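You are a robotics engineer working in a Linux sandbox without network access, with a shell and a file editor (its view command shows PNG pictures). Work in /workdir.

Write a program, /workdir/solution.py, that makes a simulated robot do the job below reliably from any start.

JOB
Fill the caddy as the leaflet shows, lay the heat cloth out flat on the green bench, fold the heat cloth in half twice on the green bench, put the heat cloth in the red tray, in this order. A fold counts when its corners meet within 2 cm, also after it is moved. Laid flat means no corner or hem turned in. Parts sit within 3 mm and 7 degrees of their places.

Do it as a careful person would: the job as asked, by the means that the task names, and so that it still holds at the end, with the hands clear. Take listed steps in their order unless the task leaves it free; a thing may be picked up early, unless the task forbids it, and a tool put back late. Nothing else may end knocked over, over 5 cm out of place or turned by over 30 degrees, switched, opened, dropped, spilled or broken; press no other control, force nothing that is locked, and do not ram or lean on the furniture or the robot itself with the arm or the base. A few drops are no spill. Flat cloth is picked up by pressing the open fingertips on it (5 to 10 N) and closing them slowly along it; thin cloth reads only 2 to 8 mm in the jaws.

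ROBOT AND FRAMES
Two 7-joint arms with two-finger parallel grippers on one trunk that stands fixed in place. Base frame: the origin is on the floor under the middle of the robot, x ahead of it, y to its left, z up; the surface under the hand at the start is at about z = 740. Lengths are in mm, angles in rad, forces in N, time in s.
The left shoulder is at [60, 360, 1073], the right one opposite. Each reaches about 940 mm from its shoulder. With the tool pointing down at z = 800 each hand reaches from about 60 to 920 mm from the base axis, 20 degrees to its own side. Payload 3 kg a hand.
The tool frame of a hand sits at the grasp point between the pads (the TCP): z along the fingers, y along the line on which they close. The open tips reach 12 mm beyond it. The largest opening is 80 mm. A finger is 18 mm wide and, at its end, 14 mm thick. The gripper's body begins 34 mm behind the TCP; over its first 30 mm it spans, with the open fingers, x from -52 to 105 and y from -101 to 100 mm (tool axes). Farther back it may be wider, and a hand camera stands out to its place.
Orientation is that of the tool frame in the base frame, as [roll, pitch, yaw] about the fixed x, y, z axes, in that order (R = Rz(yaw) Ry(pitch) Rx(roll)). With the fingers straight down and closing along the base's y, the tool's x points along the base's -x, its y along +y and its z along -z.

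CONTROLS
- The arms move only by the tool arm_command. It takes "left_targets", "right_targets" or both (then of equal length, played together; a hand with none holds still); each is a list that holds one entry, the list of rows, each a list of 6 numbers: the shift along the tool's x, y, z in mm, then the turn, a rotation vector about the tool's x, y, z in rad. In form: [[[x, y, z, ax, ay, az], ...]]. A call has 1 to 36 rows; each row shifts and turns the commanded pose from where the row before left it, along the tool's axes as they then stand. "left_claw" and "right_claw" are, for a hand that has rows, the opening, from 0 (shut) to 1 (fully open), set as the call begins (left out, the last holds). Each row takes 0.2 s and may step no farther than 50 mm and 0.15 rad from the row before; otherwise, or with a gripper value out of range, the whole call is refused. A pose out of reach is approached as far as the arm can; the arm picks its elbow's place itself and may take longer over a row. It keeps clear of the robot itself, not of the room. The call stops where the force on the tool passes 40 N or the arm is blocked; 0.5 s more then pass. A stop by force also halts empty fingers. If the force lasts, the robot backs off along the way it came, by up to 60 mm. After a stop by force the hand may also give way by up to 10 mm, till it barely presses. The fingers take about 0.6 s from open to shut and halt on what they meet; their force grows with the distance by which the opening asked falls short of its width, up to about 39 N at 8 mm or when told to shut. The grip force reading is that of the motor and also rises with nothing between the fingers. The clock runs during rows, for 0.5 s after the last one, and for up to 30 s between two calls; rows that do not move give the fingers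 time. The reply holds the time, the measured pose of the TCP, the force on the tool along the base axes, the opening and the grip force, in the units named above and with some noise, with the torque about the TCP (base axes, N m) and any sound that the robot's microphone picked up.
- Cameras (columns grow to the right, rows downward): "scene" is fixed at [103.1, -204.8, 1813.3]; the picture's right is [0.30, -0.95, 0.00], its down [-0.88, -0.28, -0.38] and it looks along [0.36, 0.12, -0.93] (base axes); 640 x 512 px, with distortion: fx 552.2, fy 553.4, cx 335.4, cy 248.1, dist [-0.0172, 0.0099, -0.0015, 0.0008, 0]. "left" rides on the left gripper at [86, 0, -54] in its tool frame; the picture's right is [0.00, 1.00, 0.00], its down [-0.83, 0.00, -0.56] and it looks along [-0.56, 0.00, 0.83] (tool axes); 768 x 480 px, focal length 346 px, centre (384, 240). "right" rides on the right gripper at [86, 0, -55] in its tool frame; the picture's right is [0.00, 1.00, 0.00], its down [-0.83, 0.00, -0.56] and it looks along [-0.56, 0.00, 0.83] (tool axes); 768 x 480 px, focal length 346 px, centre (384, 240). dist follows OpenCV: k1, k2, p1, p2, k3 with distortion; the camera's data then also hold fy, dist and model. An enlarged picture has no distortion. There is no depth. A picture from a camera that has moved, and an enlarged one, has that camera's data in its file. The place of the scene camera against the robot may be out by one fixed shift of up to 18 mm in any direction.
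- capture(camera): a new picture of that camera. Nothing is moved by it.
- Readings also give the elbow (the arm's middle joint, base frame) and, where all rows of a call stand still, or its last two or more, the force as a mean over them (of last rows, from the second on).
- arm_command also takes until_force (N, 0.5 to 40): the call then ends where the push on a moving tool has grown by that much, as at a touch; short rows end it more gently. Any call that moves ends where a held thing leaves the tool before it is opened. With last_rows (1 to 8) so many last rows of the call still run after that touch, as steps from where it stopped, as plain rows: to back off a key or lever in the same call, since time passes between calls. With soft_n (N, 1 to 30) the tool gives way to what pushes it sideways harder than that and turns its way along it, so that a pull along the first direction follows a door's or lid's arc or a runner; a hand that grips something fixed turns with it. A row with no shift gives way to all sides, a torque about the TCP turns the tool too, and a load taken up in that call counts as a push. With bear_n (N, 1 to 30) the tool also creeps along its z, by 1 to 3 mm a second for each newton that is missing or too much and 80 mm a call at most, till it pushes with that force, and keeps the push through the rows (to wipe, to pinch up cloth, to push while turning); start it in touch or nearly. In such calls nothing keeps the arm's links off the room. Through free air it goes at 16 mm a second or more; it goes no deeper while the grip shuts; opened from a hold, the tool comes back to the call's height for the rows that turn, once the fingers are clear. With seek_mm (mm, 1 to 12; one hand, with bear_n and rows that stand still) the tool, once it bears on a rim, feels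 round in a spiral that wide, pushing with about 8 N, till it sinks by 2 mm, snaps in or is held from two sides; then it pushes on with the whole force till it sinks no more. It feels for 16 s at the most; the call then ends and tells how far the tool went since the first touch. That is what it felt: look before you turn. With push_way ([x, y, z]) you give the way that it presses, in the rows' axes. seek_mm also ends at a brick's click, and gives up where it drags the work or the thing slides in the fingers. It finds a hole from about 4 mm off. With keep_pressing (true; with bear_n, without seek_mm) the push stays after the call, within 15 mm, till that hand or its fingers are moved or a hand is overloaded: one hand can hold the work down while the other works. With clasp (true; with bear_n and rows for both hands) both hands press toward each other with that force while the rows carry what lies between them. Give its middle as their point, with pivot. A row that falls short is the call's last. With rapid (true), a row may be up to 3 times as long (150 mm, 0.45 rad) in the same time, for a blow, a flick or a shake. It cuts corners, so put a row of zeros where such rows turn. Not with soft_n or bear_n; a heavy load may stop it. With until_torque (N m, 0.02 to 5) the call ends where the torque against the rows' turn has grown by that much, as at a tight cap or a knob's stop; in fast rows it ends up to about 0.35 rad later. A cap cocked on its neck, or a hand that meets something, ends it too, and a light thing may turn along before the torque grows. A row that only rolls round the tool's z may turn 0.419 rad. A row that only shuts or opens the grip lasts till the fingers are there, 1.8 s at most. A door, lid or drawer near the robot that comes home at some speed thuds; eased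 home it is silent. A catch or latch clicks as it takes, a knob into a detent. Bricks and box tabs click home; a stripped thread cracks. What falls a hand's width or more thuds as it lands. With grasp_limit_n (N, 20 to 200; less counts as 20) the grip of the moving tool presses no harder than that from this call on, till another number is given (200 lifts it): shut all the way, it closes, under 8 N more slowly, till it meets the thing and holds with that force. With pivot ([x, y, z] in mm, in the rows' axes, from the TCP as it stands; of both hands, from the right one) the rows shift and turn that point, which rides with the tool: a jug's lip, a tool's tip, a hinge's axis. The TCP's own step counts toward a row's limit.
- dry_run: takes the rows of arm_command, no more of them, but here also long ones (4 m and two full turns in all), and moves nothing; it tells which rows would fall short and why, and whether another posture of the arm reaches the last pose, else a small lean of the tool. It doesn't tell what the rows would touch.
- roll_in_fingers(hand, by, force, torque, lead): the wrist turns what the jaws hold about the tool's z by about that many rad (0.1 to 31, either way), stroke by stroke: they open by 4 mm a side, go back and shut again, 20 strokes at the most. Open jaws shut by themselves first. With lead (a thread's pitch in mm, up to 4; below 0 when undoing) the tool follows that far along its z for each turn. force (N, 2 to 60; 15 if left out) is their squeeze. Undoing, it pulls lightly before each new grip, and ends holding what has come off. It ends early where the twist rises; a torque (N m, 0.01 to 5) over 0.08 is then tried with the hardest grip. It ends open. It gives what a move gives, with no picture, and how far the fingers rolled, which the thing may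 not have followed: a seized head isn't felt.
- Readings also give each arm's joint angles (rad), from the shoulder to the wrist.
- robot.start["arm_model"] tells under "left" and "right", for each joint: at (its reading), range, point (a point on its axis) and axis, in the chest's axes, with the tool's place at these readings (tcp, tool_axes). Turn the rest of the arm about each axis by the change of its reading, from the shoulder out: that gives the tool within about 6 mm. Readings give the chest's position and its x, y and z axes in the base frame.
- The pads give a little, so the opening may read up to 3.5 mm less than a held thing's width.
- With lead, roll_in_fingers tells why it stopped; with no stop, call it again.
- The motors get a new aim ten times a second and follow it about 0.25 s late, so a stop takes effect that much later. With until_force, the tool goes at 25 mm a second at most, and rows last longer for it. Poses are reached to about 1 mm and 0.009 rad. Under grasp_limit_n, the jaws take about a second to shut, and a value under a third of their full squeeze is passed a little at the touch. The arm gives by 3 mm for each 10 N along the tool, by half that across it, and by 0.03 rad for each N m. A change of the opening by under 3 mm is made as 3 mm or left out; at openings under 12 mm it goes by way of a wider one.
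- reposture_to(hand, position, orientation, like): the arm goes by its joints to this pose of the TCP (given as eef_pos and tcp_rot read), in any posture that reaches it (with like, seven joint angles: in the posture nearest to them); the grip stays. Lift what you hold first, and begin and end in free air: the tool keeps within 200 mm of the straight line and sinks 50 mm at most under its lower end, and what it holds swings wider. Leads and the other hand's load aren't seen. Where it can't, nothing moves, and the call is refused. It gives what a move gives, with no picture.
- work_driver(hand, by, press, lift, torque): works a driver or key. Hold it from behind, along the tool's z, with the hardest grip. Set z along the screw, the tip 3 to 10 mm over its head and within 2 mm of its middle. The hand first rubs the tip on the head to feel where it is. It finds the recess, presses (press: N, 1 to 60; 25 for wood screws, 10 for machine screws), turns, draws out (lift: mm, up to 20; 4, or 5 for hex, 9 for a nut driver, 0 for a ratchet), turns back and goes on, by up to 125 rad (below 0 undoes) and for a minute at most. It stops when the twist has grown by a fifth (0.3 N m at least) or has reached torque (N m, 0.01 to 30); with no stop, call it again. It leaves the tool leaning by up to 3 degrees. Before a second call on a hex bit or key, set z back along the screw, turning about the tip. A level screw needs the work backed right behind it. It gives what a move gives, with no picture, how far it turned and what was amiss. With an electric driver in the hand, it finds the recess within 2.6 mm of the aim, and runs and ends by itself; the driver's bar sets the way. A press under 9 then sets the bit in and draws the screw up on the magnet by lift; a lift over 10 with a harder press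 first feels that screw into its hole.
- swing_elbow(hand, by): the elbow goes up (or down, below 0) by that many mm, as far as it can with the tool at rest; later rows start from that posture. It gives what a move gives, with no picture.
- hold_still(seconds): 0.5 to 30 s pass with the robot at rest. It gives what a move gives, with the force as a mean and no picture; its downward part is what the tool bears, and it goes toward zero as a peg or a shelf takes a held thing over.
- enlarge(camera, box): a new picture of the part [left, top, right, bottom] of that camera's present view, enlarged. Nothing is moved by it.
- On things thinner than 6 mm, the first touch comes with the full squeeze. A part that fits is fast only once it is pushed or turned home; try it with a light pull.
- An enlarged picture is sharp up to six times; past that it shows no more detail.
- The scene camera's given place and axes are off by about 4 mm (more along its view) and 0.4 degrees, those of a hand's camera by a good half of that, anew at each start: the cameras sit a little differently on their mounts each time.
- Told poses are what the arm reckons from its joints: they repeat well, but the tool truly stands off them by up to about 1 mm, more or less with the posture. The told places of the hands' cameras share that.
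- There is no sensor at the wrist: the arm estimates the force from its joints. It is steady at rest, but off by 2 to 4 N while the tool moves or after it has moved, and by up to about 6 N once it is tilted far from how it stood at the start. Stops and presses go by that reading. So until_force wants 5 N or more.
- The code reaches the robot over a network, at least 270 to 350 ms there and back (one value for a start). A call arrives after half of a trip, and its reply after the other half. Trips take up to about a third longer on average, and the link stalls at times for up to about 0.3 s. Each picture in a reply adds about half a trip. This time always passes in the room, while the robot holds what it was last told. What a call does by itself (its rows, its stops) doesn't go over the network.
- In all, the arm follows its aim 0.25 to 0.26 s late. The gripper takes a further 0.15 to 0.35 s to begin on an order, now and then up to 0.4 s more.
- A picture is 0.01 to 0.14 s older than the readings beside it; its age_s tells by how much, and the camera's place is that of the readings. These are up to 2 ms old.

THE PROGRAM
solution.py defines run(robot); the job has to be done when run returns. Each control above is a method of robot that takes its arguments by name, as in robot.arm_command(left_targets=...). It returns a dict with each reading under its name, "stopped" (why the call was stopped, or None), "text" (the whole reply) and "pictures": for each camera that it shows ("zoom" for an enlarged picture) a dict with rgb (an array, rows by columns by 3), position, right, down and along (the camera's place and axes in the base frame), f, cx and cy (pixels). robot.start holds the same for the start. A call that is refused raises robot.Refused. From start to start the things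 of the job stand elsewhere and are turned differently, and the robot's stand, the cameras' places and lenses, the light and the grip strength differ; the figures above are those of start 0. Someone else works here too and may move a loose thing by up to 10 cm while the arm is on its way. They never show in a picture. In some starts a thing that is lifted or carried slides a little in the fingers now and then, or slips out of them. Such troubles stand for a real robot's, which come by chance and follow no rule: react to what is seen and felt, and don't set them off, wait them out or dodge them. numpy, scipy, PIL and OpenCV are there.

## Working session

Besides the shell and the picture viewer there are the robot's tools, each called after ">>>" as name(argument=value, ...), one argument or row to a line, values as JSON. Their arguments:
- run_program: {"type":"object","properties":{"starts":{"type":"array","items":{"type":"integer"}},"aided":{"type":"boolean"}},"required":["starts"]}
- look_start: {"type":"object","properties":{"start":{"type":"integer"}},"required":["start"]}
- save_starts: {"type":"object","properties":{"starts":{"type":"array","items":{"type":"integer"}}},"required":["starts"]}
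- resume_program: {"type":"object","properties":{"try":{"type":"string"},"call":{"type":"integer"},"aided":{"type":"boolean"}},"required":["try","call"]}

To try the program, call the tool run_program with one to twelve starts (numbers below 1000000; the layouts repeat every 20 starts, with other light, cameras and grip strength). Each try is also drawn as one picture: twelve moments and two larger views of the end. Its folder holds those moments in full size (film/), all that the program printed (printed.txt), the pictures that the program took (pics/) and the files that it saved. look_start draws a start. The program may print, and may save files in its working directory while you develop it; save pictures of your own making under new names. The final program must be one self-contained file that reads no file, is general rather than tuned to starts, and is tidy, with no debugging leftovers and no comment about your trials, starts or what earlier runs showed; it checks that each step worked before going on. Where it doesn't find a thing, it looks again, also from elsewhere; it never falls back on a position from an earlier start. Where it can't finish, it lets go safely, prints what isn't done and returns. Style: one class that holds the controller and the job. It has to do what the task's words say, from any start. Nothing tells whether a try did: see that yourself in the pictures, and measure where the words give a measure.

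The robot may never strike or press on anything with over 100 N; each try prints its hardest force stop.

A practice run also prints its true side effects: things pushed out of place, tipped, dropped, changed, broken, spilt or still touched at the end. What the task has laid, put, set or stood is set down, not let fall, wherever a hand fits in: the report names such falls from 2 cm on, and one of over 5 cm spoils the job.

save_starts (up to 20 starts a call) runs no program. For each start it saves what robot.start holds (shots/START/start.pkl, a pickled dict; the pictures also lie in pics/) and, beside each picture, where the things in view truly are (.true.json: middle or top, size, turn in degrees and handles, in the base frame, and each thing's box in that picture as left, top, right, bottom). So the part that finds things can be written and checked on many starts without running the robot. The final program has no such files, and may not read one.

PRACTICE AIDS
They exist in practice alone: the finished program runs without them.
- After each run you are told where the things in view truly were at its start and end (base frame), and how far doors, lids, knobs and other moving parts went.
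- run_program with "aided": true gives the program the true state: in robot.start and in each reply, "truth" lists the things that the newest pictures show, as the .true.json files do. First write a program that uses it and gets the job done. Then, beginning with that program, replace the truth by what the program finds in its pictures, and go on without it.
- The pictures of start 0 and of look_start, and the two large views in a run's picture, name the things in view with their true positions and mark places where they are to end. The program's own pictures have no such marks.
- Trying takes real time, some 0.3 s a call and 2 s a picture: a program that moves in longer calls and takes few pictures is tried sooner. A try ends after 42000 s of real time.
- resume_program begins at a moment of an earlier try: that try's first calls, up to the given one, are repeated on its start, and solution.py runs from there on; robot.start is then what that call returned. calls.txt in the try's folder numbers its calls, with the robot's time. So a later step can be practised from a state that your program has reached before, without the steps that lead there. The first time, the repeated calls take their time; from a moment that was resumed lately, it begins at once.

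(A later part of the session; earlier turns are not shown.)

View /workdir/v/m.png

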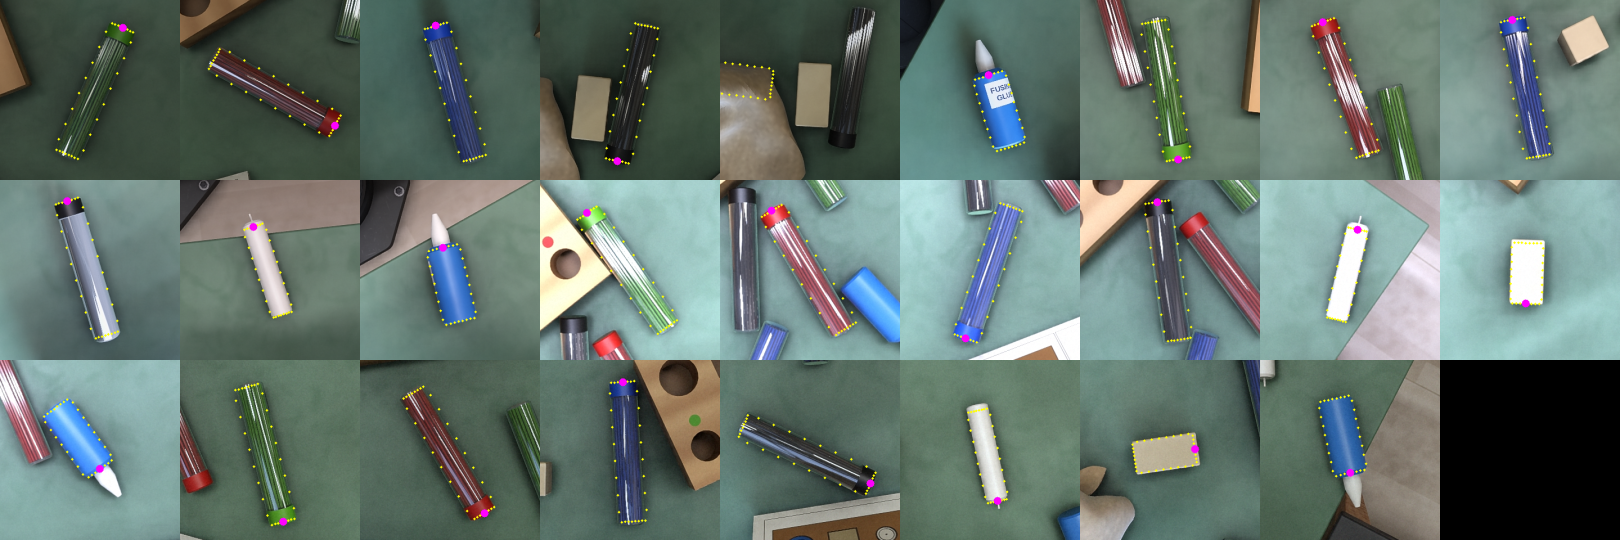

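```bash
cd /workdir && ls -la . src dev && cat build.sh && cat src/10_vision.py
```

```text
.:
total 104
drwxr-xr-x 11 agent agent  4096 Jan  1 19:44 .
drwxr-xr-x 22 root  root   4096 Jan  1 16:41 ..
drwxr-xr-x  2 agent agent  4096 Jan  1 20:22 __pycache__
-rwxr-xr-x  1 agent agent   229 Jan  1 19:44 build.sh
drwxr-xr-x  2 agent agent  4096 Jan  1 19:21 data
drwxr-xr-x  3 agent agent  4096 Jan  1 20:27 dev
drwxr-xr-x  2 agent agent  4096 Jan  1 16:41 pics
drwxr-xr-x 60 agent agent  4096 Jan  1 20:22 runs
drwxr-xr-x 22 agent agent  4096 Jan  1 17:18 shots
-rw-r--r--  1 agent agent 49064 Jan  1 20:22 solution.py
drwxr-xr-x  2 agent agent  4096 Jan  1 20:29 src
drwxr-xr-x  3 agent agent  4096 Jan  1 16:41 start0
drwxr-xr-x  2 agent agent  4096 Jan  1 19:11 v

dev:
total 72
drwxr-xr-x  3 agent agent 4096 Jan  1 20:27 .
drwxr-xr-x 11 agent agent 4096 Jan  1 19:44 ..
-rw-r--r--  1 agent agent 1815 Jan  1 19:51 V.py
drwxr-xr-x  2 agent agent 4096 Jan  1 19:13 __pycache__
-rw-r--r--  1 agent agent  965 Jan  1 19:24 data.py
-rw-r--r--  1 agent agent 2117 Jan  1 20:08 hooks.py
-rw-r--r--  1 agent agent 1371 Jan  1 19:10 lay.py
-rw-r--r--  1 agent agent 6444 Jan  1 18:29 lib.py
-rw-r--r--  1 agent agent  980 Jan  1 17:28 mont.py
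-rw-r--r--  1 agent agent  761 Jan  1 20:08 run_caddy.py
-rw-r--r--  1 agent agent 1505 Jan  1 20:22 run_drop.py
-rw-r--r--  1 agent agent 1486 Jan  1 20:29 tlying.py
-rw-r--r--  1 agent agent 1668 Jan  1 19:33 tparts.py
-rw-r--r--  1 agent agent 1536 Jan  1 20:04 tplan.py
-rw-r--r--  1 agent agent  339 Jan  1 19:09 truth.py
-rw-r--r--  1 agent agent 1160 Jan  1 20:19 tsurvey.py
-rw-r--r--  1 agent agent  843 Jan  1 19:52 tv.py

src:
total 60
drwxr-xr-x  2 agent agent  4096 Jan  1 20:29 .
drwxr-xr-x 11 agent agent  4096 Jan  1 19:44 ..
-rw-r--r--  1 agent agent 22689 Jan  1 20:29 10_vision.py
-rw-r--r--  1 agent agent  6671 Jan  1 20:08 20_hand.py
-rw-r--r--  1 agent agent  7780 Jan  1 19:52 40_control.py
-rw-r--r--  1 agent agent 10995 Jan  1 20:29 50_caddy.py
#!/bin/bash
# build.sh [dev-run-file]
cd /workdir
if [ -n "$1" ]; then cat src/*.py dev/hooks.py dev/$1.py > solution.py; else cat src/*.py src/final/run.py > solution.py; fi
python -m py_compile solution.py && wc -l solution.py
"""Fill the stringer caddy, spread the heat cloth, fold it twice and put it in the red tray.

Lengths are in mm and angles in degrees, in the robot's base frame, unless said otherwise.
"""
from contextlib import suppress
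from itertools import product
from types import SimpleNamespace as Record

import cv2
import numpy as np
from scipy.optimize import least_squares
from scipy.spatial import KDTree
from scipy.spatial.transform import Rotation

BENCH = 740.0
UP = np.array([0.0, 0.0, 1.0])

# The caddy in its own frame: x along the rows, y toward the row of tubes.
CADDY_HALF = (85.0, 55.0)
CADDY_TOP = BENCH + 34
HOLE_FLOOR = BENCH + 8
TUBE_HOLES = [(-63.0, 28.0), (-21.0, 28.0), (21.0, 28.0), (63.0, 28.0)]
DOTS = [(x, 7.0) for x, _ in TUBE_HOLES]
CANDLE_HOLES = [(-60.0, -28.0), (-20.0, -28.0)]
BLOCK_HOLE = (19.0, -28.0)
GLUE_HOLE = (60.0, -28.0)
HOLE_RADII = [11.9] * 4 + [9.7, 9.7, 14.0, 14.9]
TUBE_COLOURS = ('red', 'black', 'blue', 'green')

# Per kind of part: the band of heights that shows its colour, and the heights to grip it at.
TUBE = Record(radius=11.1, height=114.0, band=(101.5, 113.2), grips=(90, 100, 108), square=False)
PARTS = {
    **{colour: TUBE for colour in TUBE_COLOURS},
    'candle': Record(radius=9.0, height=85.0, band=(0.0, 74.8), grips=(58, 65, 72), square=False),
    'block': Record(radius=12.8, height=50.0, band=(0.3, 49.6), grips=(42, 46, 50), square=True),
    'glue': Record(radius=13.8, height=88.0, band=(0.0, 62.0), grips=(57, 61, 65), square=False),
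}

# Ranges of log(red/green), log(blue/green) and log(green), each relative to the bench's own.
COLOURS = {
    'red': ((0.7, 9), (-0.2, 0.45), (-9, 9)),
    'black': ((0.03, 0.4), (0.03, 0.42), (-9, -0.2)),
    'blue': ((-0.5, 0.15), (0.45, 9), (-9, 9)),
    'green': ((-9, 0.02), (-9, -0.3), (-9, 9)),
    'candle': ((0.11, 0.38), (-0.02, 0.24), (-0.7, 9)),
    'block': ((0.15, 0.46), (-0.28, 0.17), (-0.9, 9)),
    'glue': ((-9, -0.05), (0.35, 9), (-9, 9)),
    'wood': ((0.38, 0.75), (-0.45, -0.1), (-0.4, 9)),
    'paper': ((0.12, 0.38), (-0.02, 0.25), (-0.45, 9)),
    'cloth': ((0.15, 0.62), (-0.35, 0.25), (-9, 9)),
    'bench': ((-0.2, 0.12), (-0.18, 0.25), (-9, 9)),
}


# ---------------------------------------------------------------- geometry

def heading(angle):
    """Level unit vector(s) at the given angle from the x axis."""
    a = np.radians(angle)
    return np.stack([np.cos(a), np.sin(a)], -1)


def bearing(vector):
    return np.degrees(np.arctan2(vector[1], vector[0]))


def wrap(angle, period=360):
    return (angle + period / 2) % period - period / 2


def norm(vector):
    return np.linalg.norm(vector, axis=-1)


def unit(vector):
    return vector / np.maximum(norm(vector), 1e-9)[..., None]


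def across(vector):
    """The level vector turned a quarter turn to the left."""
    return np.stack([-vector[..., 1], vector[..., 0]], -1)


def turned(points, angle):
    points = np.asarray(points, float)
    cos, sin = heading(angle)
    return points * cos + across(points) * sin


def placed(points, pose):
    """Points of a thing's own frame in the base frame, for its pose (x, y, angle)."""
    return turned(points, pose[2]) + np.asarray(pose[:2])


def at(points, height):
    points = np.asarray(points, float)[..., :2]
    return np.concatenate([points, np.broadcast_to(height, points.shape[:-1])[..., None]], -1)


def ring(radius, count=32, square=False):
    """Points on a circle or on a square (radius: a half side or two), and their outward normals."""
    if not square:
        normals = heading(np.arange(count) * 360 / count)
        return normals * radius, normals
    normals = np.repeat(heading(np.arange(4) * 90), count // 4, 0)
    along = np.tile(np.linspace(-0.85, 0.85, count // 4), 4)[:, None]
    return (normals + across(normals) * along) * radius, normals


def box(pose, low, high):
    """The corners of a rectangle that is given in a pose's own frame."""
    return placed([low, (high[0], low[1]), high, (low[0], high[1])], pose)


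def gap(corners, points):
    """How far points lie outside a convex polygon, by its sides; negative inside."""
    normals = unit(across(np.roll(corners, -1, 0) - corners))
    normals *= np.sign(((corners - corners.mean(0)) * normals).sum(1))[:, None]
    return (points[..., :2] @ normals.T - (corners * normals).sum(1)).max(-1)


def grid(low, high, step):
    xs, ys = np.arange(low[0], high[0], step), np.arange(low[1], high[1], step)
    return np.stack(np.meshgrid(xs, ys, indexing='ij'), -1).astype(float)


# ---------------------------------------------------------------- pictures

def tints(rgb):
    """Per pixel: log(red/green), log(blue/green) and log(green)."""
    log = np.log(cv2.GaussianBlur(rgb, (0, 0), 0.8) + 6)
    return np.dstack([log[..., 0] - log[..., 1], log[..., 2] - log[..., 1], log[..., 1]])


def make_view(picture, tool, opening):
    """A picture with its camera, and a mask of the pixels that the hand's own fingers leave free."""
    rgb = picture['rgb'].astype(np.float32)
    axes = np.stack([picture['right'], picture['down'], picture['along']], 1).astype(float)
    view = Record(rgb=rgb, tints=tints(rgb), told=(np.array(picture['position'], float), axes),
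                  focal=picture['f'], centre=np.array([picture['cx'], picture['cy']]) - 0.5,
                  free=np.ones(rgb.shape[:2], np.float32), cast=None, maps={})
    mount(view, np.zeros(6))
    section = [(-3, 15), (17, 15), (17, -7), (29, -23), (29, -40), (8, -40), (-3, -7)]
    for side in (-1, 1):
        finger = [(x, side * (opening / 2 + y), z) for x in (-13, 13) for y, z in section]
        hide(view, tool[0] + tool[1].apply(finger))
    return view


def hide(view, points):
    """Leave the part of a picture that a convex thing covers out of all measuring."""
    if ((points - view.position) @ view.axes[:, 2]).min() > 5:
        cv2.fillConvexPoly(view.free, cv2.convexHull(project(view, points).astype(np.int32)), 0)


def mount(view, error):
    """Set the camera's place from the told one and its mounting error (shift in mm, turn in rad)."""
    position, axes = view.told
    view.position = position + axes @ error[:3]
    view.axes = axes @ Rotation.from_rotvec(error[3:]).as_matrix()


def project(view, points):
    local = (points - view.position) @ view.axes
    return view.centre + view.focal * local[..., :2] / np.maximum(local[..., 2:], 1.0)


def unproject(view, pixels, height):
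    """Where the rays through the pixels meet the level plane at that height."""
    rays = at((pixels - view.centre) / view.focal, 1.0) @ view.axes.T
    reach = (height - view.position[2]) / np.minimum(rays[..., 2], -1e-3)
    return view.position[:2] + rays[..., :2] * reach[..., None]


def sample(view, image, points):
    """The image's values at points of the room; zero outside the picture."""
    pixels = project(view, points).astype(np.float32).reshape(-1, 2)
    padded = np.concatenate([pixels, np.zeros((-len(pixels) % 1024, 2), np.float32)])
    values = cv2.remap(image, padded.reshape(-1, 1024, 2), None, cv2.INTER_LINEAR)
    return values.reshape(len(padded), -1)[:len(pixels)].reshape(points.shape[:-1] + image.shape[2:])


def colour_cast(views):
    """The tints of the bench, which fills most of the middle of the work area."""
    area = at(grid((380, -250), (700, 500), 6), BENCH)
    seen = np.concatenate([sample(v, v.tints, area)[sample(v, v.free, area) > 0.99] for v in views])
    cast = np.median(seen[seen[:, 0] < np.percentile(seen[:, 0], 40)], 0)
    for _ in range(3):
        cast = np.median(seen[norm(seen[:, :2] - cast[:2]) < 0.1], 0)
    return cast


def coloured(view, name):
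    """Per pixel, from 0 to 1, how well it has the named colour."""
    if name not in view.maps:
        low, high = np.array(COLOURS[name]).T
        relative = view.tints - view.cast
        inside = np.minimum(relative - low, high - relative) / (0.06, 0.06, 0.2) + 0.5
        view.maps[name] = np.clip(inside.min(-1), 0, 1).astype(np.float32)
    return view.maps[name]


def blend(views, name, points):
    """The mean match with a colour at the points over the views, and how many views see them."""
    seen = [sample(v, v.free, points) for v in views]
    total = sum(sample(v, coloured(v, name), points) * s for v, s in zip(views, seen))
    return total / np.maximum(sum(seen), 0.5), sum(seen)


def match_pattern(cells, maps, pattern, angles):
    """The pose at which a level pattern best fits maps of the cells, and that fit from 0 to 1.

    For points of its own frame, the pattern gives one set of weights, for or against, for each map.
    """
    step = cells[1, 0, 0] - cells[0, 0, 0]
    count = int(230 / step)
    patch = grid((-count, -count), (count + 1, count + 1), 1) * step
    best = (None, -1.0)
    for angle in angles:
        scores = 1
        for values, weights in zip(maps, pattern(turned(patch, -angle))):
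            kernel = (weights / np.abs(weights).sum()).astype(np.float32)
            scores *= 0.5 + cv2.filter2D(np.float32(values - 0.5), -1, kernel, borderType=cv2.BORDER_CONSTANT)
        if scores.max() > best[1]:
            best = (np.append(cells.reshape(-1, 2)[scores.argmax()], angle), float(scores.max()))
    return best


def match_colour(views, name, height, weights, cells, angles):
    """The pose at which a level pattern of weights best fits one colour."""
    colour, seen = blend(views, name, at(cells, height))
    return match_pattern(cells, [np.where(seen > 0.5, colour, 0.5)], lambda points: [weights(points)], angles)[0]


def find_edges(view, points, normals, reach, darker=False):
    """Along each level normal, the offset of the strongest edge within reach, and its strength."""
    pixel = np.median(norm(points - view.position)) / view.focal
    step = max(pixel / 2, reach / 24)
    offsets = np.arange(-int(reach / step) - 3, int(reach / step) + 4) * step
    line = points[:, None] + at(normals, 0.0)[:, None] * offsets[:, None]
    colours = cv2.GaussianBlur(sample(view, view.rgb, line), (0, 1), 1.5)
    change = (colours[:, 4:] - colours[:, :-4]) / (colours.mean((1, 2))[:, None, None] + 20)
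    strength = norm(change) + (0 if darker else 2 * norm(change - change.mean(-1, keepdims=True)))
    if darker:
        strength *= change.sum(-1) < 0
    rows, peak = np.arange(len(points)), 1 + strength[:, 1:-1].argmax(1)
    before, top, after = (strength[rows, peak + i] for i in (-1, 0, 1))
    shift = np.clip((after - before) / (2 * (2 * top - before - after) + 1e-9), -1, 1)
    usable = (sample(view, view.free, line).min(1) > 0.99) & (top >= np.maximum(before, after))
    return offsets[peak + 2] + shift * step, top * usable


def fit_outline(views, outline, pose, reaches, darker=False):
    """Move a pose till outline(view, pose) lies on edges. Also gives the seen share that does."""
    pose = np.array(pose, float)
    for reach in reaches:
        rows, offsets, weights = [], [], []
        for view in views:
            points, normals = outline(view, pose)
            offset, strength = find_edges(view, points, normals, reach, darker)
            lever = np.radians((across(points[:, :2] - pose[:2]) * normals).sum(1))
            rows.append(np.column_stack([normals, lever]))
            offsets.append(offset)
            weights.append(np.clip(strength / 0.15 - 0.3, 0, 1))
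        rows, offsets, weights = map(np.concatenate, (rows, offsets, weights))
        change = np.zeros(3)
        for width in np.geomspace(reach, reach / 6, 6):
            robust = weights / (1 + ((offsets - rows @ change) / width) ** 2) ** 2
            change = np.linalg.solve((rows.T * robust) @ rows + 1e-3 * np.eye(3), (rows.T * robust) @ offsets)
        pose += change
    seen = sum(sample(view, view.free, outline(view, pose)[0]).sum() for view in views)
    on_edge = (weights > 0.3) & (np.abs(offsets - rows @ change) < reach / 2)
    return pose, float(on_edge.sum() / max(seen, len(on_edge) / 4))


# ---------------------------------------------------------------- the caddy and the parts

def caddy_outline(_, pose):
    """The edges of the caddy's top face, with normals that point away from the bare wood."""
    rings = [ring(np.array(CADDY_HALF), 64, square=True)]
    centres = TUBE_HOLES + CANDLE_HOLES + [BLOCK_HOLE, GLUE_HOLE] + DOTS
    for centre, radius in zip(centres, HOLE_RADII + [4.5] * 4):
        points, normals = ring(radius, 24 if radius > 5 else 12, square=centre == BLOCK_HOLE)
        rings.append((points + centre, -normals))
    points, normals = (np.concatenate(each) for each in zip(*rings))
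    return at(placed(points, pose), CADDY_TOP), turned(normals, pose[2])


def caddy_weights(points):
    outside = (np.abs(points) - CADDY_HALF).max(-1)
    weights = 1.0 * (outside < 0) - 1.0 * ((outside >= 0) & (outside < 12))
    for centre, radius in zip(TUBE_HOLES + CANDLE_HOLES + [BLOCK_HOLE, GLUE_HOLE], HOLE_RADII):
        weights[norm(points - centre) < radius] = -2
    return weights


def find_caddy(views, low, high):
    """The caddy's pose within an area, and the share of its edges that is seen there."""
    rough = match_colour(views, 'wood', CADDY_TOP, caddy_weights, grid(low, high, 3), range(0, 360, 6))
    fits = [fit_outline(views, caddy_outline, rough + (0, 0, turn), (7, 5, 3, 2), True) for turn in (0, 180)]
    return max(fits, key=lambda fit: fit[1])


def calibrate(views, pose):
    """The camera's mounting error and the caddy's pose from close views of the caddy, or None."""
    def misfit(values):
        points, normals = caddy_outline(None, values[6:9])
        points = points[:, :2] + values[9] * normals  # blur makes the bright wood look a little wider
        errors = [values[:6] / (1, 1, 2, 0.0017, 0.0017, 0.0017)]  # the mount is never far out
        for view, (pixels, good) in zip(views, edges):
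            mount(view, values[:6])
            errors.append(((unproject(view, pixels, CADDY_TOP) - points) * normals).sum(1)[good])
        return np.concatenate(errors)

    values = np.r_[np.zeros(6), pose, 0]
    for reach, limit in ((4.0, 4.0), (2.0, 1.5), (2.0, 0.8)):
        edges = []
        for view in views:
            mount(view, values[:6])
            points, normals = caddy_outline(view, fit_outline([view], caddy_outline, pose, (8, 5, 3, 2), True)[0])
            offset, strength = find_edges(view, points, normals, reach, True)
            good = (strength > 0.1) & (np.abs(offset) < limit)
            edges.append((project(view, points + at(normals, 0.0) * offset[:, None]), good))
        values = least_squares(misfit, values, x_scale=[1] * 3 + [0.003] * 3 + [1] * 4).x
    sound = np.mean([good for _, good in edges]) > 0.6 and np.median(np.abs(misfit(values))) < 0.3
    return (values[:6], values[6:9]) if sound else None


def dot_colours(views, pose):
    """The colour of the dot beside each tube hole."""
    points = at(placed(DOTS, pose), CADDY_TOP)
    red, blue, green = (blend(views, name, points)[0] for name in ('red', 'blue', 'green'))
    names = ['black'] * 4
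    for name, match in (('red', red), ('blue', blue), ('green', green)):
        names[int(match.argmax())] = name
    return names


def part_outline(view, part, places, angle=0.0, foot=BENCH):
    """The outline of the coloured band of upright parts as a view sees it: points and normals."""
    places = np.asarray(places, float)[..., None, :]
    points, normals = (turned(each, angle) for each in ring(part.radius, 24, part.square))
    away = unit(places - view.position[:2])
    low, high = foot + np.array(part.band)
    heights = np.where((normals * (places + points - view.position[:2])).sum(-1) > 0, high, low)
    rims = at(places + points, heights)
    normals = np.broadcast_to(normals, rims.shape[:-1] + (2,))
    if part.square or high - low < 20:
        return rims, normals
    sides = np.concatenate([across(away)] * 4 + [-across(away)] * 4, -2)
    flanks = at(places + sides * part.radius, np.tile(np.linspace(low, high, 6)[1:5], 2))
    return np.concatenate([rims, flanks], -2), np.concatenate([normals, sides], -2)


def part_scores(views, name, places, angle=0.0, foot=BENCH):
    """For each place, from about 0 to 1, how well the views agree that the part stands there."""
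    total = count = 0
    for view in views:
        points, normals = part_outline(view, PARTS[name], places, angle, foot)
        margin = np.clip(2.5 * norm(points[0, 0] - view.position) / view.focal, 1.5, 3.5)
        inner, outer = (points + at(normals, 0.0) * offset for offset in (-margin, margin))
        seen = sample(view, view.free, outer) * sample(view, view.free, inner)
        step = norm((sample(view, view.tints, inner) - sample(view, view.tints, outer)) / (0.12, 0.12, 0.45))
        inside, outside = (sample(view, coloured(view, name), each) for each in (inner, outer))
        if name == 'glue':  # its nozzle and label are white
            inside = np.maximum(inside, 0.6 * sample(view, coloured(view, 'candle'), inner))
        total = total + inside * (1 - 0.5 * outside) * np.minimum(step, 1) * seen
        count = count + seen
    support = total / np.maximum(count, min(len(views), 2) * 0.8)
    weakest = support[..., :24].reshape(-1, 4, 6).mean(-1).min(-1)
    return 0.6 * support.mean(-1) + 0.4 * weakest


def find_parts(views, name, places, count=1, apart=22, foot=BENCH):
    """The likeliest of the places for an upright part, as (pose, score), best first."""
    part = PARTS[name]
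    for share, probes in ((0.1, 2), (0.35, 6)):
        rim = at(places[:, None] + ring(part.radius - 3.5, probes)[0], foot + part.band[1])
        places = places[blend(views, name, rim)[0].mean(-1) > share] if len(places) else places
    if not len(places):
        return []
    angles = np.arange(0, 90, 10) if part.square else [0]
    scores = np.array([part_scores(views, name, places, angle, foot) for angle in angles])
    if name in ('block', 'candle') and apart > part.radius:  # folds of the cloth can look like these
        around = at(places[:, None] + ring(part.radius + 14, 12)[0], foot + part.band[1])
        scores *= 1 - 0.7 * blend(views, 'cloth', around)[0].mean(-1)
    found = []
    for _ in range(count):
        turn, index = np.unravel_index(scores.argmax(), scores.shape)
        found.append((np.append(places[index], angles[turn]), float(scores[turn, index])))
        scores[:, norm(places - places[index]) < apart] = 0
    return found


def fit_part(view, name, pose, foot=BENCH):
    """The exact pose of a part near a rough one, and from 0 to 1 how sure that is."""
    def outline(seen_from, trial):
        return part_outline(seen_from, PARTS[name], trial[:2], trial[2], foot)

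    found = find_parts([view], name, grid(pose[:2] - 9, pose[:2] + 9.5, 1).reshape(-1, 2), 3, 4, foot)
    fits = [fit_outline([view], outline, rough, (3, 2, 1.2)) for rough in [pose] + [each for each, _ in found]]
    return max(((fit, 0.6 * share + 0.4 * part_scores([view], name, fit[None, :2], fit[2], foot)[0])
                for fit, share in fits), key=lambda fit: fit[1])


def find_lying(views, name, cells, allowed=True):
    """The pose of the middle of a part that lies on the bench, and how well it fits there."""
    part = PARTS[name]
    half = np.array([part.band[1] / 2, part.radius])
    points = at(cells, BENCH + part.radius)
    colour, seen = blend(views, name, points)
    mean = sum(sample(v, v.tints - v.cast, points) * sample(v, v.free, points)[..., None] for v in views)
    levels = np.uint8(np.clip(128 + mean / np.maximum(seen, 0.5)[..., None] * (100, 100, 30), 0, 255))
    around = cv2.medianBlur(levels, 2 * int(45 / (cells[1, 0, 0] - cells[0, 0, 0])) + 1)
    stands_out = np.clip(norm(levels - np.float32(around)) / 10 - 0.6, 0, 1)

    def pattern(local):
        outside = (np.abs(local) - half).max(-1)
        band = (outside < -1) & (local[..., 0] > part.band[0] - half[0])
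        return 1.0 * (outside < -1), -1.0 * ((outside > 2) & (outside < 9)), 1.0 * band

    def outline(_, pose):
        rim, normals = ring(half, 48, square=True)
        return at(placed(rim, pose), BENCH + part.radius), turned(normals, pose[2])

    pose, score = match_pattern(cells, [stands_out, stands_out, colour * allowed], pattern, range(0, 360, 6))
    return fit_outline(views, outline, pose, (4, 3, 2))[0], score


def top_forward(view, name, pose):
    """The pose of a lying part, turned so that it points from its foot to its cap, wick or nozzle."""
    part = PARTS[name]

    def top_likeness(trial):
        patch = grid((-24, -15), (14, 15.1), 0.5) + (part.band[1] / 2, 0)
        colours = sample(view, np.log(view.rgb + 10), at(placed(patch, trial), BENCH + part.radius))
        if part is TUBE:  # the cap is plain and ends in a step; the rods are striped
            profile = colours[:, 14:47].mean(1)
            stripes = norm(np.diff(colours[30:42, 16:45].mean(0), 2, axis=0)).mean()
            return norm(profile[20:38] - profile[14:32]).max(), stripes
        profile = colours[53:61].mean(0)
        side = 7 if name == 'candle' else 22
        return max(min(norm(profile[i] - profile[i - side]), norm(profile[i] - profile[i + side])) for i in range(26, 35)), 0

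    print('      ',name,np.array(top_likeness(pose)),np.array(top_likeness(pose + (0, 0, 180))))
    return max((pose, pose + (0, 0, 180)), key=lambda p: top_likeness(p)[0]-3*top_likeness(p)[1])


def find_leaflet(views):
    """The middle of the leaflet's front foot, with the direction in which it leans back."""
    def weights(points):
        depth, side = points[..., 0], np.abs(points[..., 1])
        foot, before = (depth > 0) & (depth < 12), (depth < 0) & (depth > -14)
        return 1.0 * (foot & (side < 205)) - (before & (side < 225)) - 2 * (foot & (side > 215))
    return match_colour(views, 'paper', BENCH + 3, weights, grid((450, -450), (1000, 800), 4), range(-40, 41, 2))


def find_tray(views):
    def weights(points):
        outside = np.abs(points).max(-1) - 115
        return 1.0 * ((outside < 0) & (outside > -30)) - ((outside >= 0) & (outside < 20))
    return match_colour(views, 'red', BENCH + 30, weights, grid((200, -750), (900, 100), 3), range(-44, 46, 2))


def find_bench(views):
    """The corners of the part of the green bench that the views show."""
    cells = grid((150, -800), (1150, 800), 5)
    green = cv2.morphologyEx((blend(views, 'bench', at(cells, BENCH))[0] > 0.6).astype(np.uint8),
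                             cv2.MORPH_OPEN, np.ones((5, 5), np.uint8))
    _, labels, stats, _ = cv2.connectedComponentsWithStats(green)
    top = cells[labels == 1 + stats[1:, cv2.CC_STAT_AREA].argmax()].astype(np.float32)
    return cv2.boxPoints(cv2.minAreaRect(top)).astype(float)
```

```bash
cd /workdir && cat src/20_hand.py src/40_control.py
```

```text
# ---------------------------------------------------------------- the hand and its ways
# A tool pose is (x, y, z, yaw, pitch, roll). With all angles zero the fingers point down, close
# along y, and the camera is on the robot's side. Pitch leans the wrist away from the camera.

DOWN = Rotation.from_euler('y', 180, degrees=True)
SHOULDERS = {'left': np.array([60.0, 360.0, 1073.0]), 'right': np.array([60.0, -360.0, 1073.0])}
WRIST_REACH = (292.0, 768.0)
LEAFLET_TOP = BENCH + 265
CARRY = HOLE_FLOOR + TUBE.height + 28  # height at which the foot of a part clears all others


def orientation(poses):
    return Rotation.from_euler('ZYX', np.asarray(poses, float)[..., 3:], degrees=True) * DOWN


def tool_pose(place, height, yaw=0.0, pitch=0.0, roll=0.0):
    return np.array([place[0], place[1], height, yaw, pitch, roll], float)


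def raised(poses, height):
    poses = np.array(poses, float)
    poses[..., 2] = height
    return poses


def pose_with(point, place, pose):
    """The pose, shifted so that a point of the tool's frame comes to a place."""
    return np.r_[place - orientation(pose).apply(point), pose[3:]]


def rows_between(poses):
    """The rows of a command that leads through the poses."""
    turns = orientation(poses)
    back = turns[:-1].inv()
    return np.hstack([back.apply(np.diff(poses[:, :3], axis=0)), (back * turns[1:]).as_rotvec()]).tolist()


def wrist_offset(hand, poses):
    """From the shoulder to the wrist."""
    return poses[..., :3] - 210 * orientation(poses).apply(UP) - SHOULDERS[hand]


def strain(hand, poses):
    """How far poses go beyond the arm's easy range, in mm of reach or degrees of twist."""
    offset = wrist_offset(hand, poses)
    twist = (poses[..., 3] - bearing(offset.T)) * (1 if hand == 'left' else -1)
    return np.max([WRIST_REACH[0] - norm(offset), norm(offset) - WRIST_REACH[1], -200 - twist, twist - 110], 0)


def within_reach(hand, poses):
    """The poses, shifted toward or away from the shoulder as far as the arm needs it."""
    offset = wrist_offset(hand, poses)
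    low, high = (np.sqrt(np.maximum(limit ** 2 - offset[:, 2] ** 2, 0)) for limit in WRIST_REACH)
    level = norm(offset[:, :2])
    poses = poses.copy()
    poses[:, :2] += unit(offset[:, :2]) * (np.clip(level, low, high) - level)[:, None]
    return poses


def clearance(poses, opening, points):
    """For each pose, how near the hand comes to any of the points; negative where it covers one."""
    half = opening / 2
    boxes = np.array([  # spans along the tool's x, sideways from its middle, and behind the TCP
        (-9, 9, half, half + 14, -12, 6), (-9, 9, half, half + 17, 6, 12), (-9, 9, half, half + 21, 12, 17),
        (-10, 10, half, half + 26, 17, 35), (-21, 21, -1e3, 101, 34, 100), (-27, 27, -1e3, 101, 55, 100),
        (-52, 0, -1e3, 17, 44, 100), (0, 80, -1e3, 17, 69, 100), (75, 106, -1e3, 16, 49, 100),
        (-58, 58, -1e3, 58, 100, 280)], np.float32)
    poses = np.atleast_2d(poses)
    nearest = np.full(len(poses), 60.0)
    for index, (pose, axes) in enumerate(zip(poses, orientation(poses).as_matrix())):
        local = ((points - pose[:3]) @ axes * (1, 1, -1)).astype(np.float32)
        local[:, 1] = np.abs(local[:, 1])
        local = local[(np.abs(local[:, :2]).max(1) < 150) & (local[:, 2] > -50), None]
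        if len(local):
            outside = np.maximum(boxes[:, ::2] - local, local - boxes[:, 1::2])
            nearest[index] = (norm(np.maximum(outside, 0)) + np.minimum(outside.max(-1), 0)).min()
    return nearest


def part_points(name, pose, foot=BENCH):
    """Points on the surface of an upright part."""
    part = PARTS[name]
    rim = placed(ring(part.radius, 16, part.square)[0], pose)
    top = part.height if name in TUBE_COLOURS else part.band[1]
    layers = [at(rim, foot + height) for height in np.arange(top, 20, -9)]
    return np.vstack(layers + [at([pose] * 3, foot + np.linspace(top, part.height, 3))])


def caddy_points(pose):
    return at(placed(grid((-85, -55), (86, 56), 10).reshape(-1, 2), pose), CADDY_TOP)


def leaflet_points(pose):
    points = grid((0, -216), (193, 217), 12).reshape(-1, 2)
    heights = np.interp(points[:, 0], (0, 136, 160, 193), (BENCH + 15, LEAFLET_TOP, LEAFLET_TOP, BENCH + 15))
    return at(placed(points, pose), heights)


def grip_options(name, pose, height, pitch, shift, opening, points):
    """The tool poses within reach that hold a standing part, with the room that each leaves."""
    yaws = pose[2] + np.arange(-450, 451, 90 if PARTS[name].square else 5)
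    poses = np.column_stack([at(pose[:2] + heading(yaws) * shift, height), yaws, 0 * yaws + pitch, 0 * yaws])
    strains = np.maximum(strain('left', poses), strain('left', poses + (0, 0, 70, 0, 0, 0)))
    poses, strains = poses[strains < 0], strains[strains < 0]
    room = clearance(poses, opening, points[norm(points[:, :2] - pose[:2]) < 230]) if len(poses) else strains
    return poses, room, 0.02 * np.maximum(strains + 30, 0)


def plan_transfers(name, start, goal, floor, points):
    """Ways to take a part from one pose to another, best first.

    The hand keeps its lean, so that the part stays upright. A deep grip holds best; where neighbours
    leave no room for it, it is higher or off centre, or ends a little above the floor of the hole.
    """
    part = PARTS[name]
    shifts, drops = ((0, -4, 4), (0, 6, 12, 16) if floor > BENCH else (0,)) if part.square else ((0,), (0,))
    plans = []
    for grip, pitch, shift, drop in product(part.grips, range(-30, 31, 10), shifts, drops):
        base = 0.15 * (grip - part.grips[0]) + 0.04 * abs(pitch) + 0.2 * abs(shift) + 0.13 * drop
        if len(plans) >= 8 and base > sorted(plan.cost for plan in plans)[7]:
            continue
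        picks, pick_room, pick_cost = grip_options(name, start, BENCH + grip, pitch, shift,
                                                   2 * part.radius + 14, points)
        places, room, cost = grip_options(name, goal, floor + drop + grip, pitch, shift, 2 * part.radius + 3, points)
        pick_cost = pick_cost + 0.06 * np.maximum(12 - pick_room, 0) ** 2 + 1e3 * (pick_room < 2)
        cost = cost + 0.25 * np.maximum(3 - room, 0) ** 2 + 1e3 * (room < -4)
        costs = base + pick_cost[:, None] + cost + 0.003 * np.abs(picks[:, 3:4] - places[:, 3])
        if costs.size and costs.min() < 1e3:
            pick, place = np.unravel_index(costs.argmin(), costs.shape)
            plans.append(Record(pick=picks[pick], place=places[place], shift=shift, drop=drop, cost=costs.min(),
                                room=(pick_room[pick], room[place]), carry=CARRY + grip))
    return sorted(plans, key=lambda plan: plan.cost)[:8]


class Unfinished(Exception):
    """A step of the job could not be done."""


class Job:
    """The controller of both arms, and the job that it does with them."""

    def __init__(self, robot):
        self.robot = robot
        self.readings = robot.hold_still(seconds=0.5)
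        self.cameras = {hand: self.camera_on(hand) for hand in SHOULDERS}
        self.bench = self.leaflet = self.tray = self.caddy = self.bare = None
        self.loose = []    # parts that stand on the bench
        self.seated = []   # parts that stand in the caddy

    # ------------------------------------------------------------ moving

    def pose(self, hand):
        """The tool's pose, with its yaw counted on through the turns that the wrist has made."""
        turn = Rotation.from_euler('xyz', self.readings[hand + '_tcp_rot']) * DOWN.inv()
        pose = np.r_[self.readings[hand + '_eef_pos'], turn.as_euler('ZYX', degrees=True)]
        twist = np.degrees(self.readings[hand + '_joint angles'][6]) * (1 if hand == 'left' else -1)
        rough = bearing(wrist_offset(hand, pose)) + twist
        pose[3] = rough + wrap(pose[3] - rough)
        return pose

    def width(self, hand):
        return self.readings[hand + '_gripper_width']

    def force(self, hand):
        return np.array(self.readings[hand + '_wrist_force'])

    def steps(self, paths, step):
        """The hands' common way through their paths, as poses by row and hand."""
        corners = np.stack([np.vstack([self.pose(hand), path]) for hand, path in paths.items()], 1)
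        poses = [corners[0]]
        for start, end in zip(corners, corners[1:]):
            turn = (orientation(start).inv() * orientation(start + (end - start) / 100)).magnitude() * 100
            count = max(norm(end[:, :3] - start[:, :3]).max() / step, turn.max() / 0.14, 0.5)
            poses.extend(np.linspace(start, end, int(np.ceil(count)) + 1)[1:])
        return np.array(poses)

    def move(self, paths, step=48.0, opening=None, rest=0, **options):
        """Lead each hand through its pose or list of poses. False if stopped or left short."""
        poses = self.steps(paths, step)
        poses = np.concatenate([poses] + [poses[-1:]] * rest)
        for first in range(0, len(poses) - 1, 36):
            command = dict(options)
            for index, hand in enumerate(paths):
                command[hand + '_targets'] = [rows_between(poses[first:first + 37, index])]
                if opening is not None:
                    command[hand + '_claw'] = opening / 80
            self.readings = self.robot.arm_command(**command)
            goals = poses[first:first + 37][-1]
            missed = max(norm(self.pose(hand)[:3] - goal[:3]) for hand, goal in zip(paths, goals))
            if self.readings['stopped'] or missed > 12:
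                return False
        return True

    def grip(self, hands, opening, rows=1, **options):
        """Set the opening of hands that stand still."""
        for hand in hands:
            options.update({hand + '_targets': [[[0.0] * 6] * rows], hand + '_claw': opening / 80})
        self.readings = self.robot.arm_command(**options)

    def can_follow(self, paths):
        """Whether the arms can go along these paths from where they are."""
        poses = self.steps(paths, 48.0)
        poses = poses[np.unique(np.linspace(0, len(poses) - 1, 37).astype(int))]
        rows = {hand + '_targets': [rows_between(poses[:, index])] for index, hand in enumerate(paths)}
        try:
            return 'every row is in reach' in self.robot.dry_run(**rows)['text']
        except self.robot.Refused:
            return False

    def way(self, hand, start, goal, height):
        """Poses that lead up to a height at least, across within reach, and down to a goal."""
        ends = raised([start, goal], 0)
        ends[:, 2] = np.maximum([start[2], goal[2]], height)
        count = 2 + int(max(norm(ends[1, :3] - ends[0, :3]) / 44, np.abs(ends[1, 3:] - ends[0, 3:]).sum() / 7.8))
        level = within_reach(hand, np.linspace(*ends, count))
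        if self.leaflet is not None and height < LEAFLET_TOP + 40:
            if clearance(level, 60, leaflet_points(self.leaflet)).min() < 15:
                return self.way(hand, start, goal, height + 30)
        return np.vstack([level, goal])

    def travel(self, hand, goal, height, opening=None):
        """Go to a pose over the top of things, and come to rest there."""
        return self.move({hand: self.way(hand, self.pose(hand), goal, height)}, opening=opening, rest=1)

    def reach(self, hand, goal, height, opening=None):
        """Travel with an empty hand; where the arm jams, give it its usual posture and try again."""
        if not self.travel(hand, goal, height, opening):
            self.reset_posture(hand)
            if not self.travel(hand, goal, height, opening):
                raise Unfinished(f'the {hand} hand cannot get to {np.round(goal[:3])}')

    def reset_posture(self, hand):
        self.move({hand: within_reach(hand, raised([self.pose(hand)], max(self.pose(hand)[2], 1090)))})
        home = tool_pose(SHOULDERS[hand] + (400, 0, 0), 1120)
        with suppress(self.robot.Refused):
            self.readings = self.robot.reposture_to(
                hand=hand, position=home[:3].tolist(), orientation=orientation(home).as_euler('xyz').tolist(),
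                like=[0.1, 0.0, 0.1, 2.2, 0.0, 1.0, 0.2])

    # ------------------------------------------------------------ looking

    def tool(self, hand):
        return self.pose(hand)[:3], orientation(self.pose(hand))

    def camera_on(self, hand):
        """How a hand's camera sits on its tool."""
        view = make_view(self.robot.capture(camera=hand)['pictures'][hand], self.tool(hand), self.width(hand))
        tcp, turn = self.tool(hand)
        return Record(offset=turn.inv().apply(view.position - tcp), axes=turn.inv().as_matrix() @ view.axes,
                      focal=view.focal, centre=view.centre, size=np.array(view.rgb.shape[1::-1]),
                      error=np.zeros(6), cast=None)

    def look(self, hand, target=None, half=0.0):
        """A view of a hand's camera: all of it, or enlarged to a half width around a target."""
        camera, (tcp, turn) = self.cameras[hand], self.tool(hand)
        if target is None:
            picture = self.robot.capture(camera=hand)['pictures'][hand]
        else:
            local = (turn.inv().apply(target - tcp) - camera.offset) @ camera.axes
            size = np.minimum(camera.size * half * camera.focal / local[2] / camera.size[1], camera.size / 2)
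            middle = np.clip(camera.centre + camera.focal * local[:2] / local[2], size, camera.size - size)
            frame = np.r_[middle - size, middle + size].round().astype(int).tolist()
            picture = self.robot.enlarge(camera=hand, box=frame)['pictures']['zoom']
        view = make_view(picture, (tcp, turn), self.width(hand))
        view.cast = camera.cast
        mount(view, camera.error)
        return view

    def look_from(self, hand, place, height, pitch=34.0, yaw=0.0):
        """A whole view with the camera at a place; a pitch of 34 makes it look straight down."""
        pose = tool_pose(place, height, yaw, pitch)
        pose[:3] -= orientation(pose).apply(self.cameras[hand].offset)
        self.reach(hand, pose, 1060, opening=80)
        return self.look(hand)

    def obstacles(self, but=None):
        """Points on all that stands on the bench."""
        return np.vstack([caddy_points(self.caddy), leaflet_points(self.leaflet)]
                         + [part_points(part.name, part.pose) for part in self.loose if part is not but]
                         + [part_points(part.name, self.hole_pose(part.hole), HOLE_FLOOR) for part in self.seated])
```

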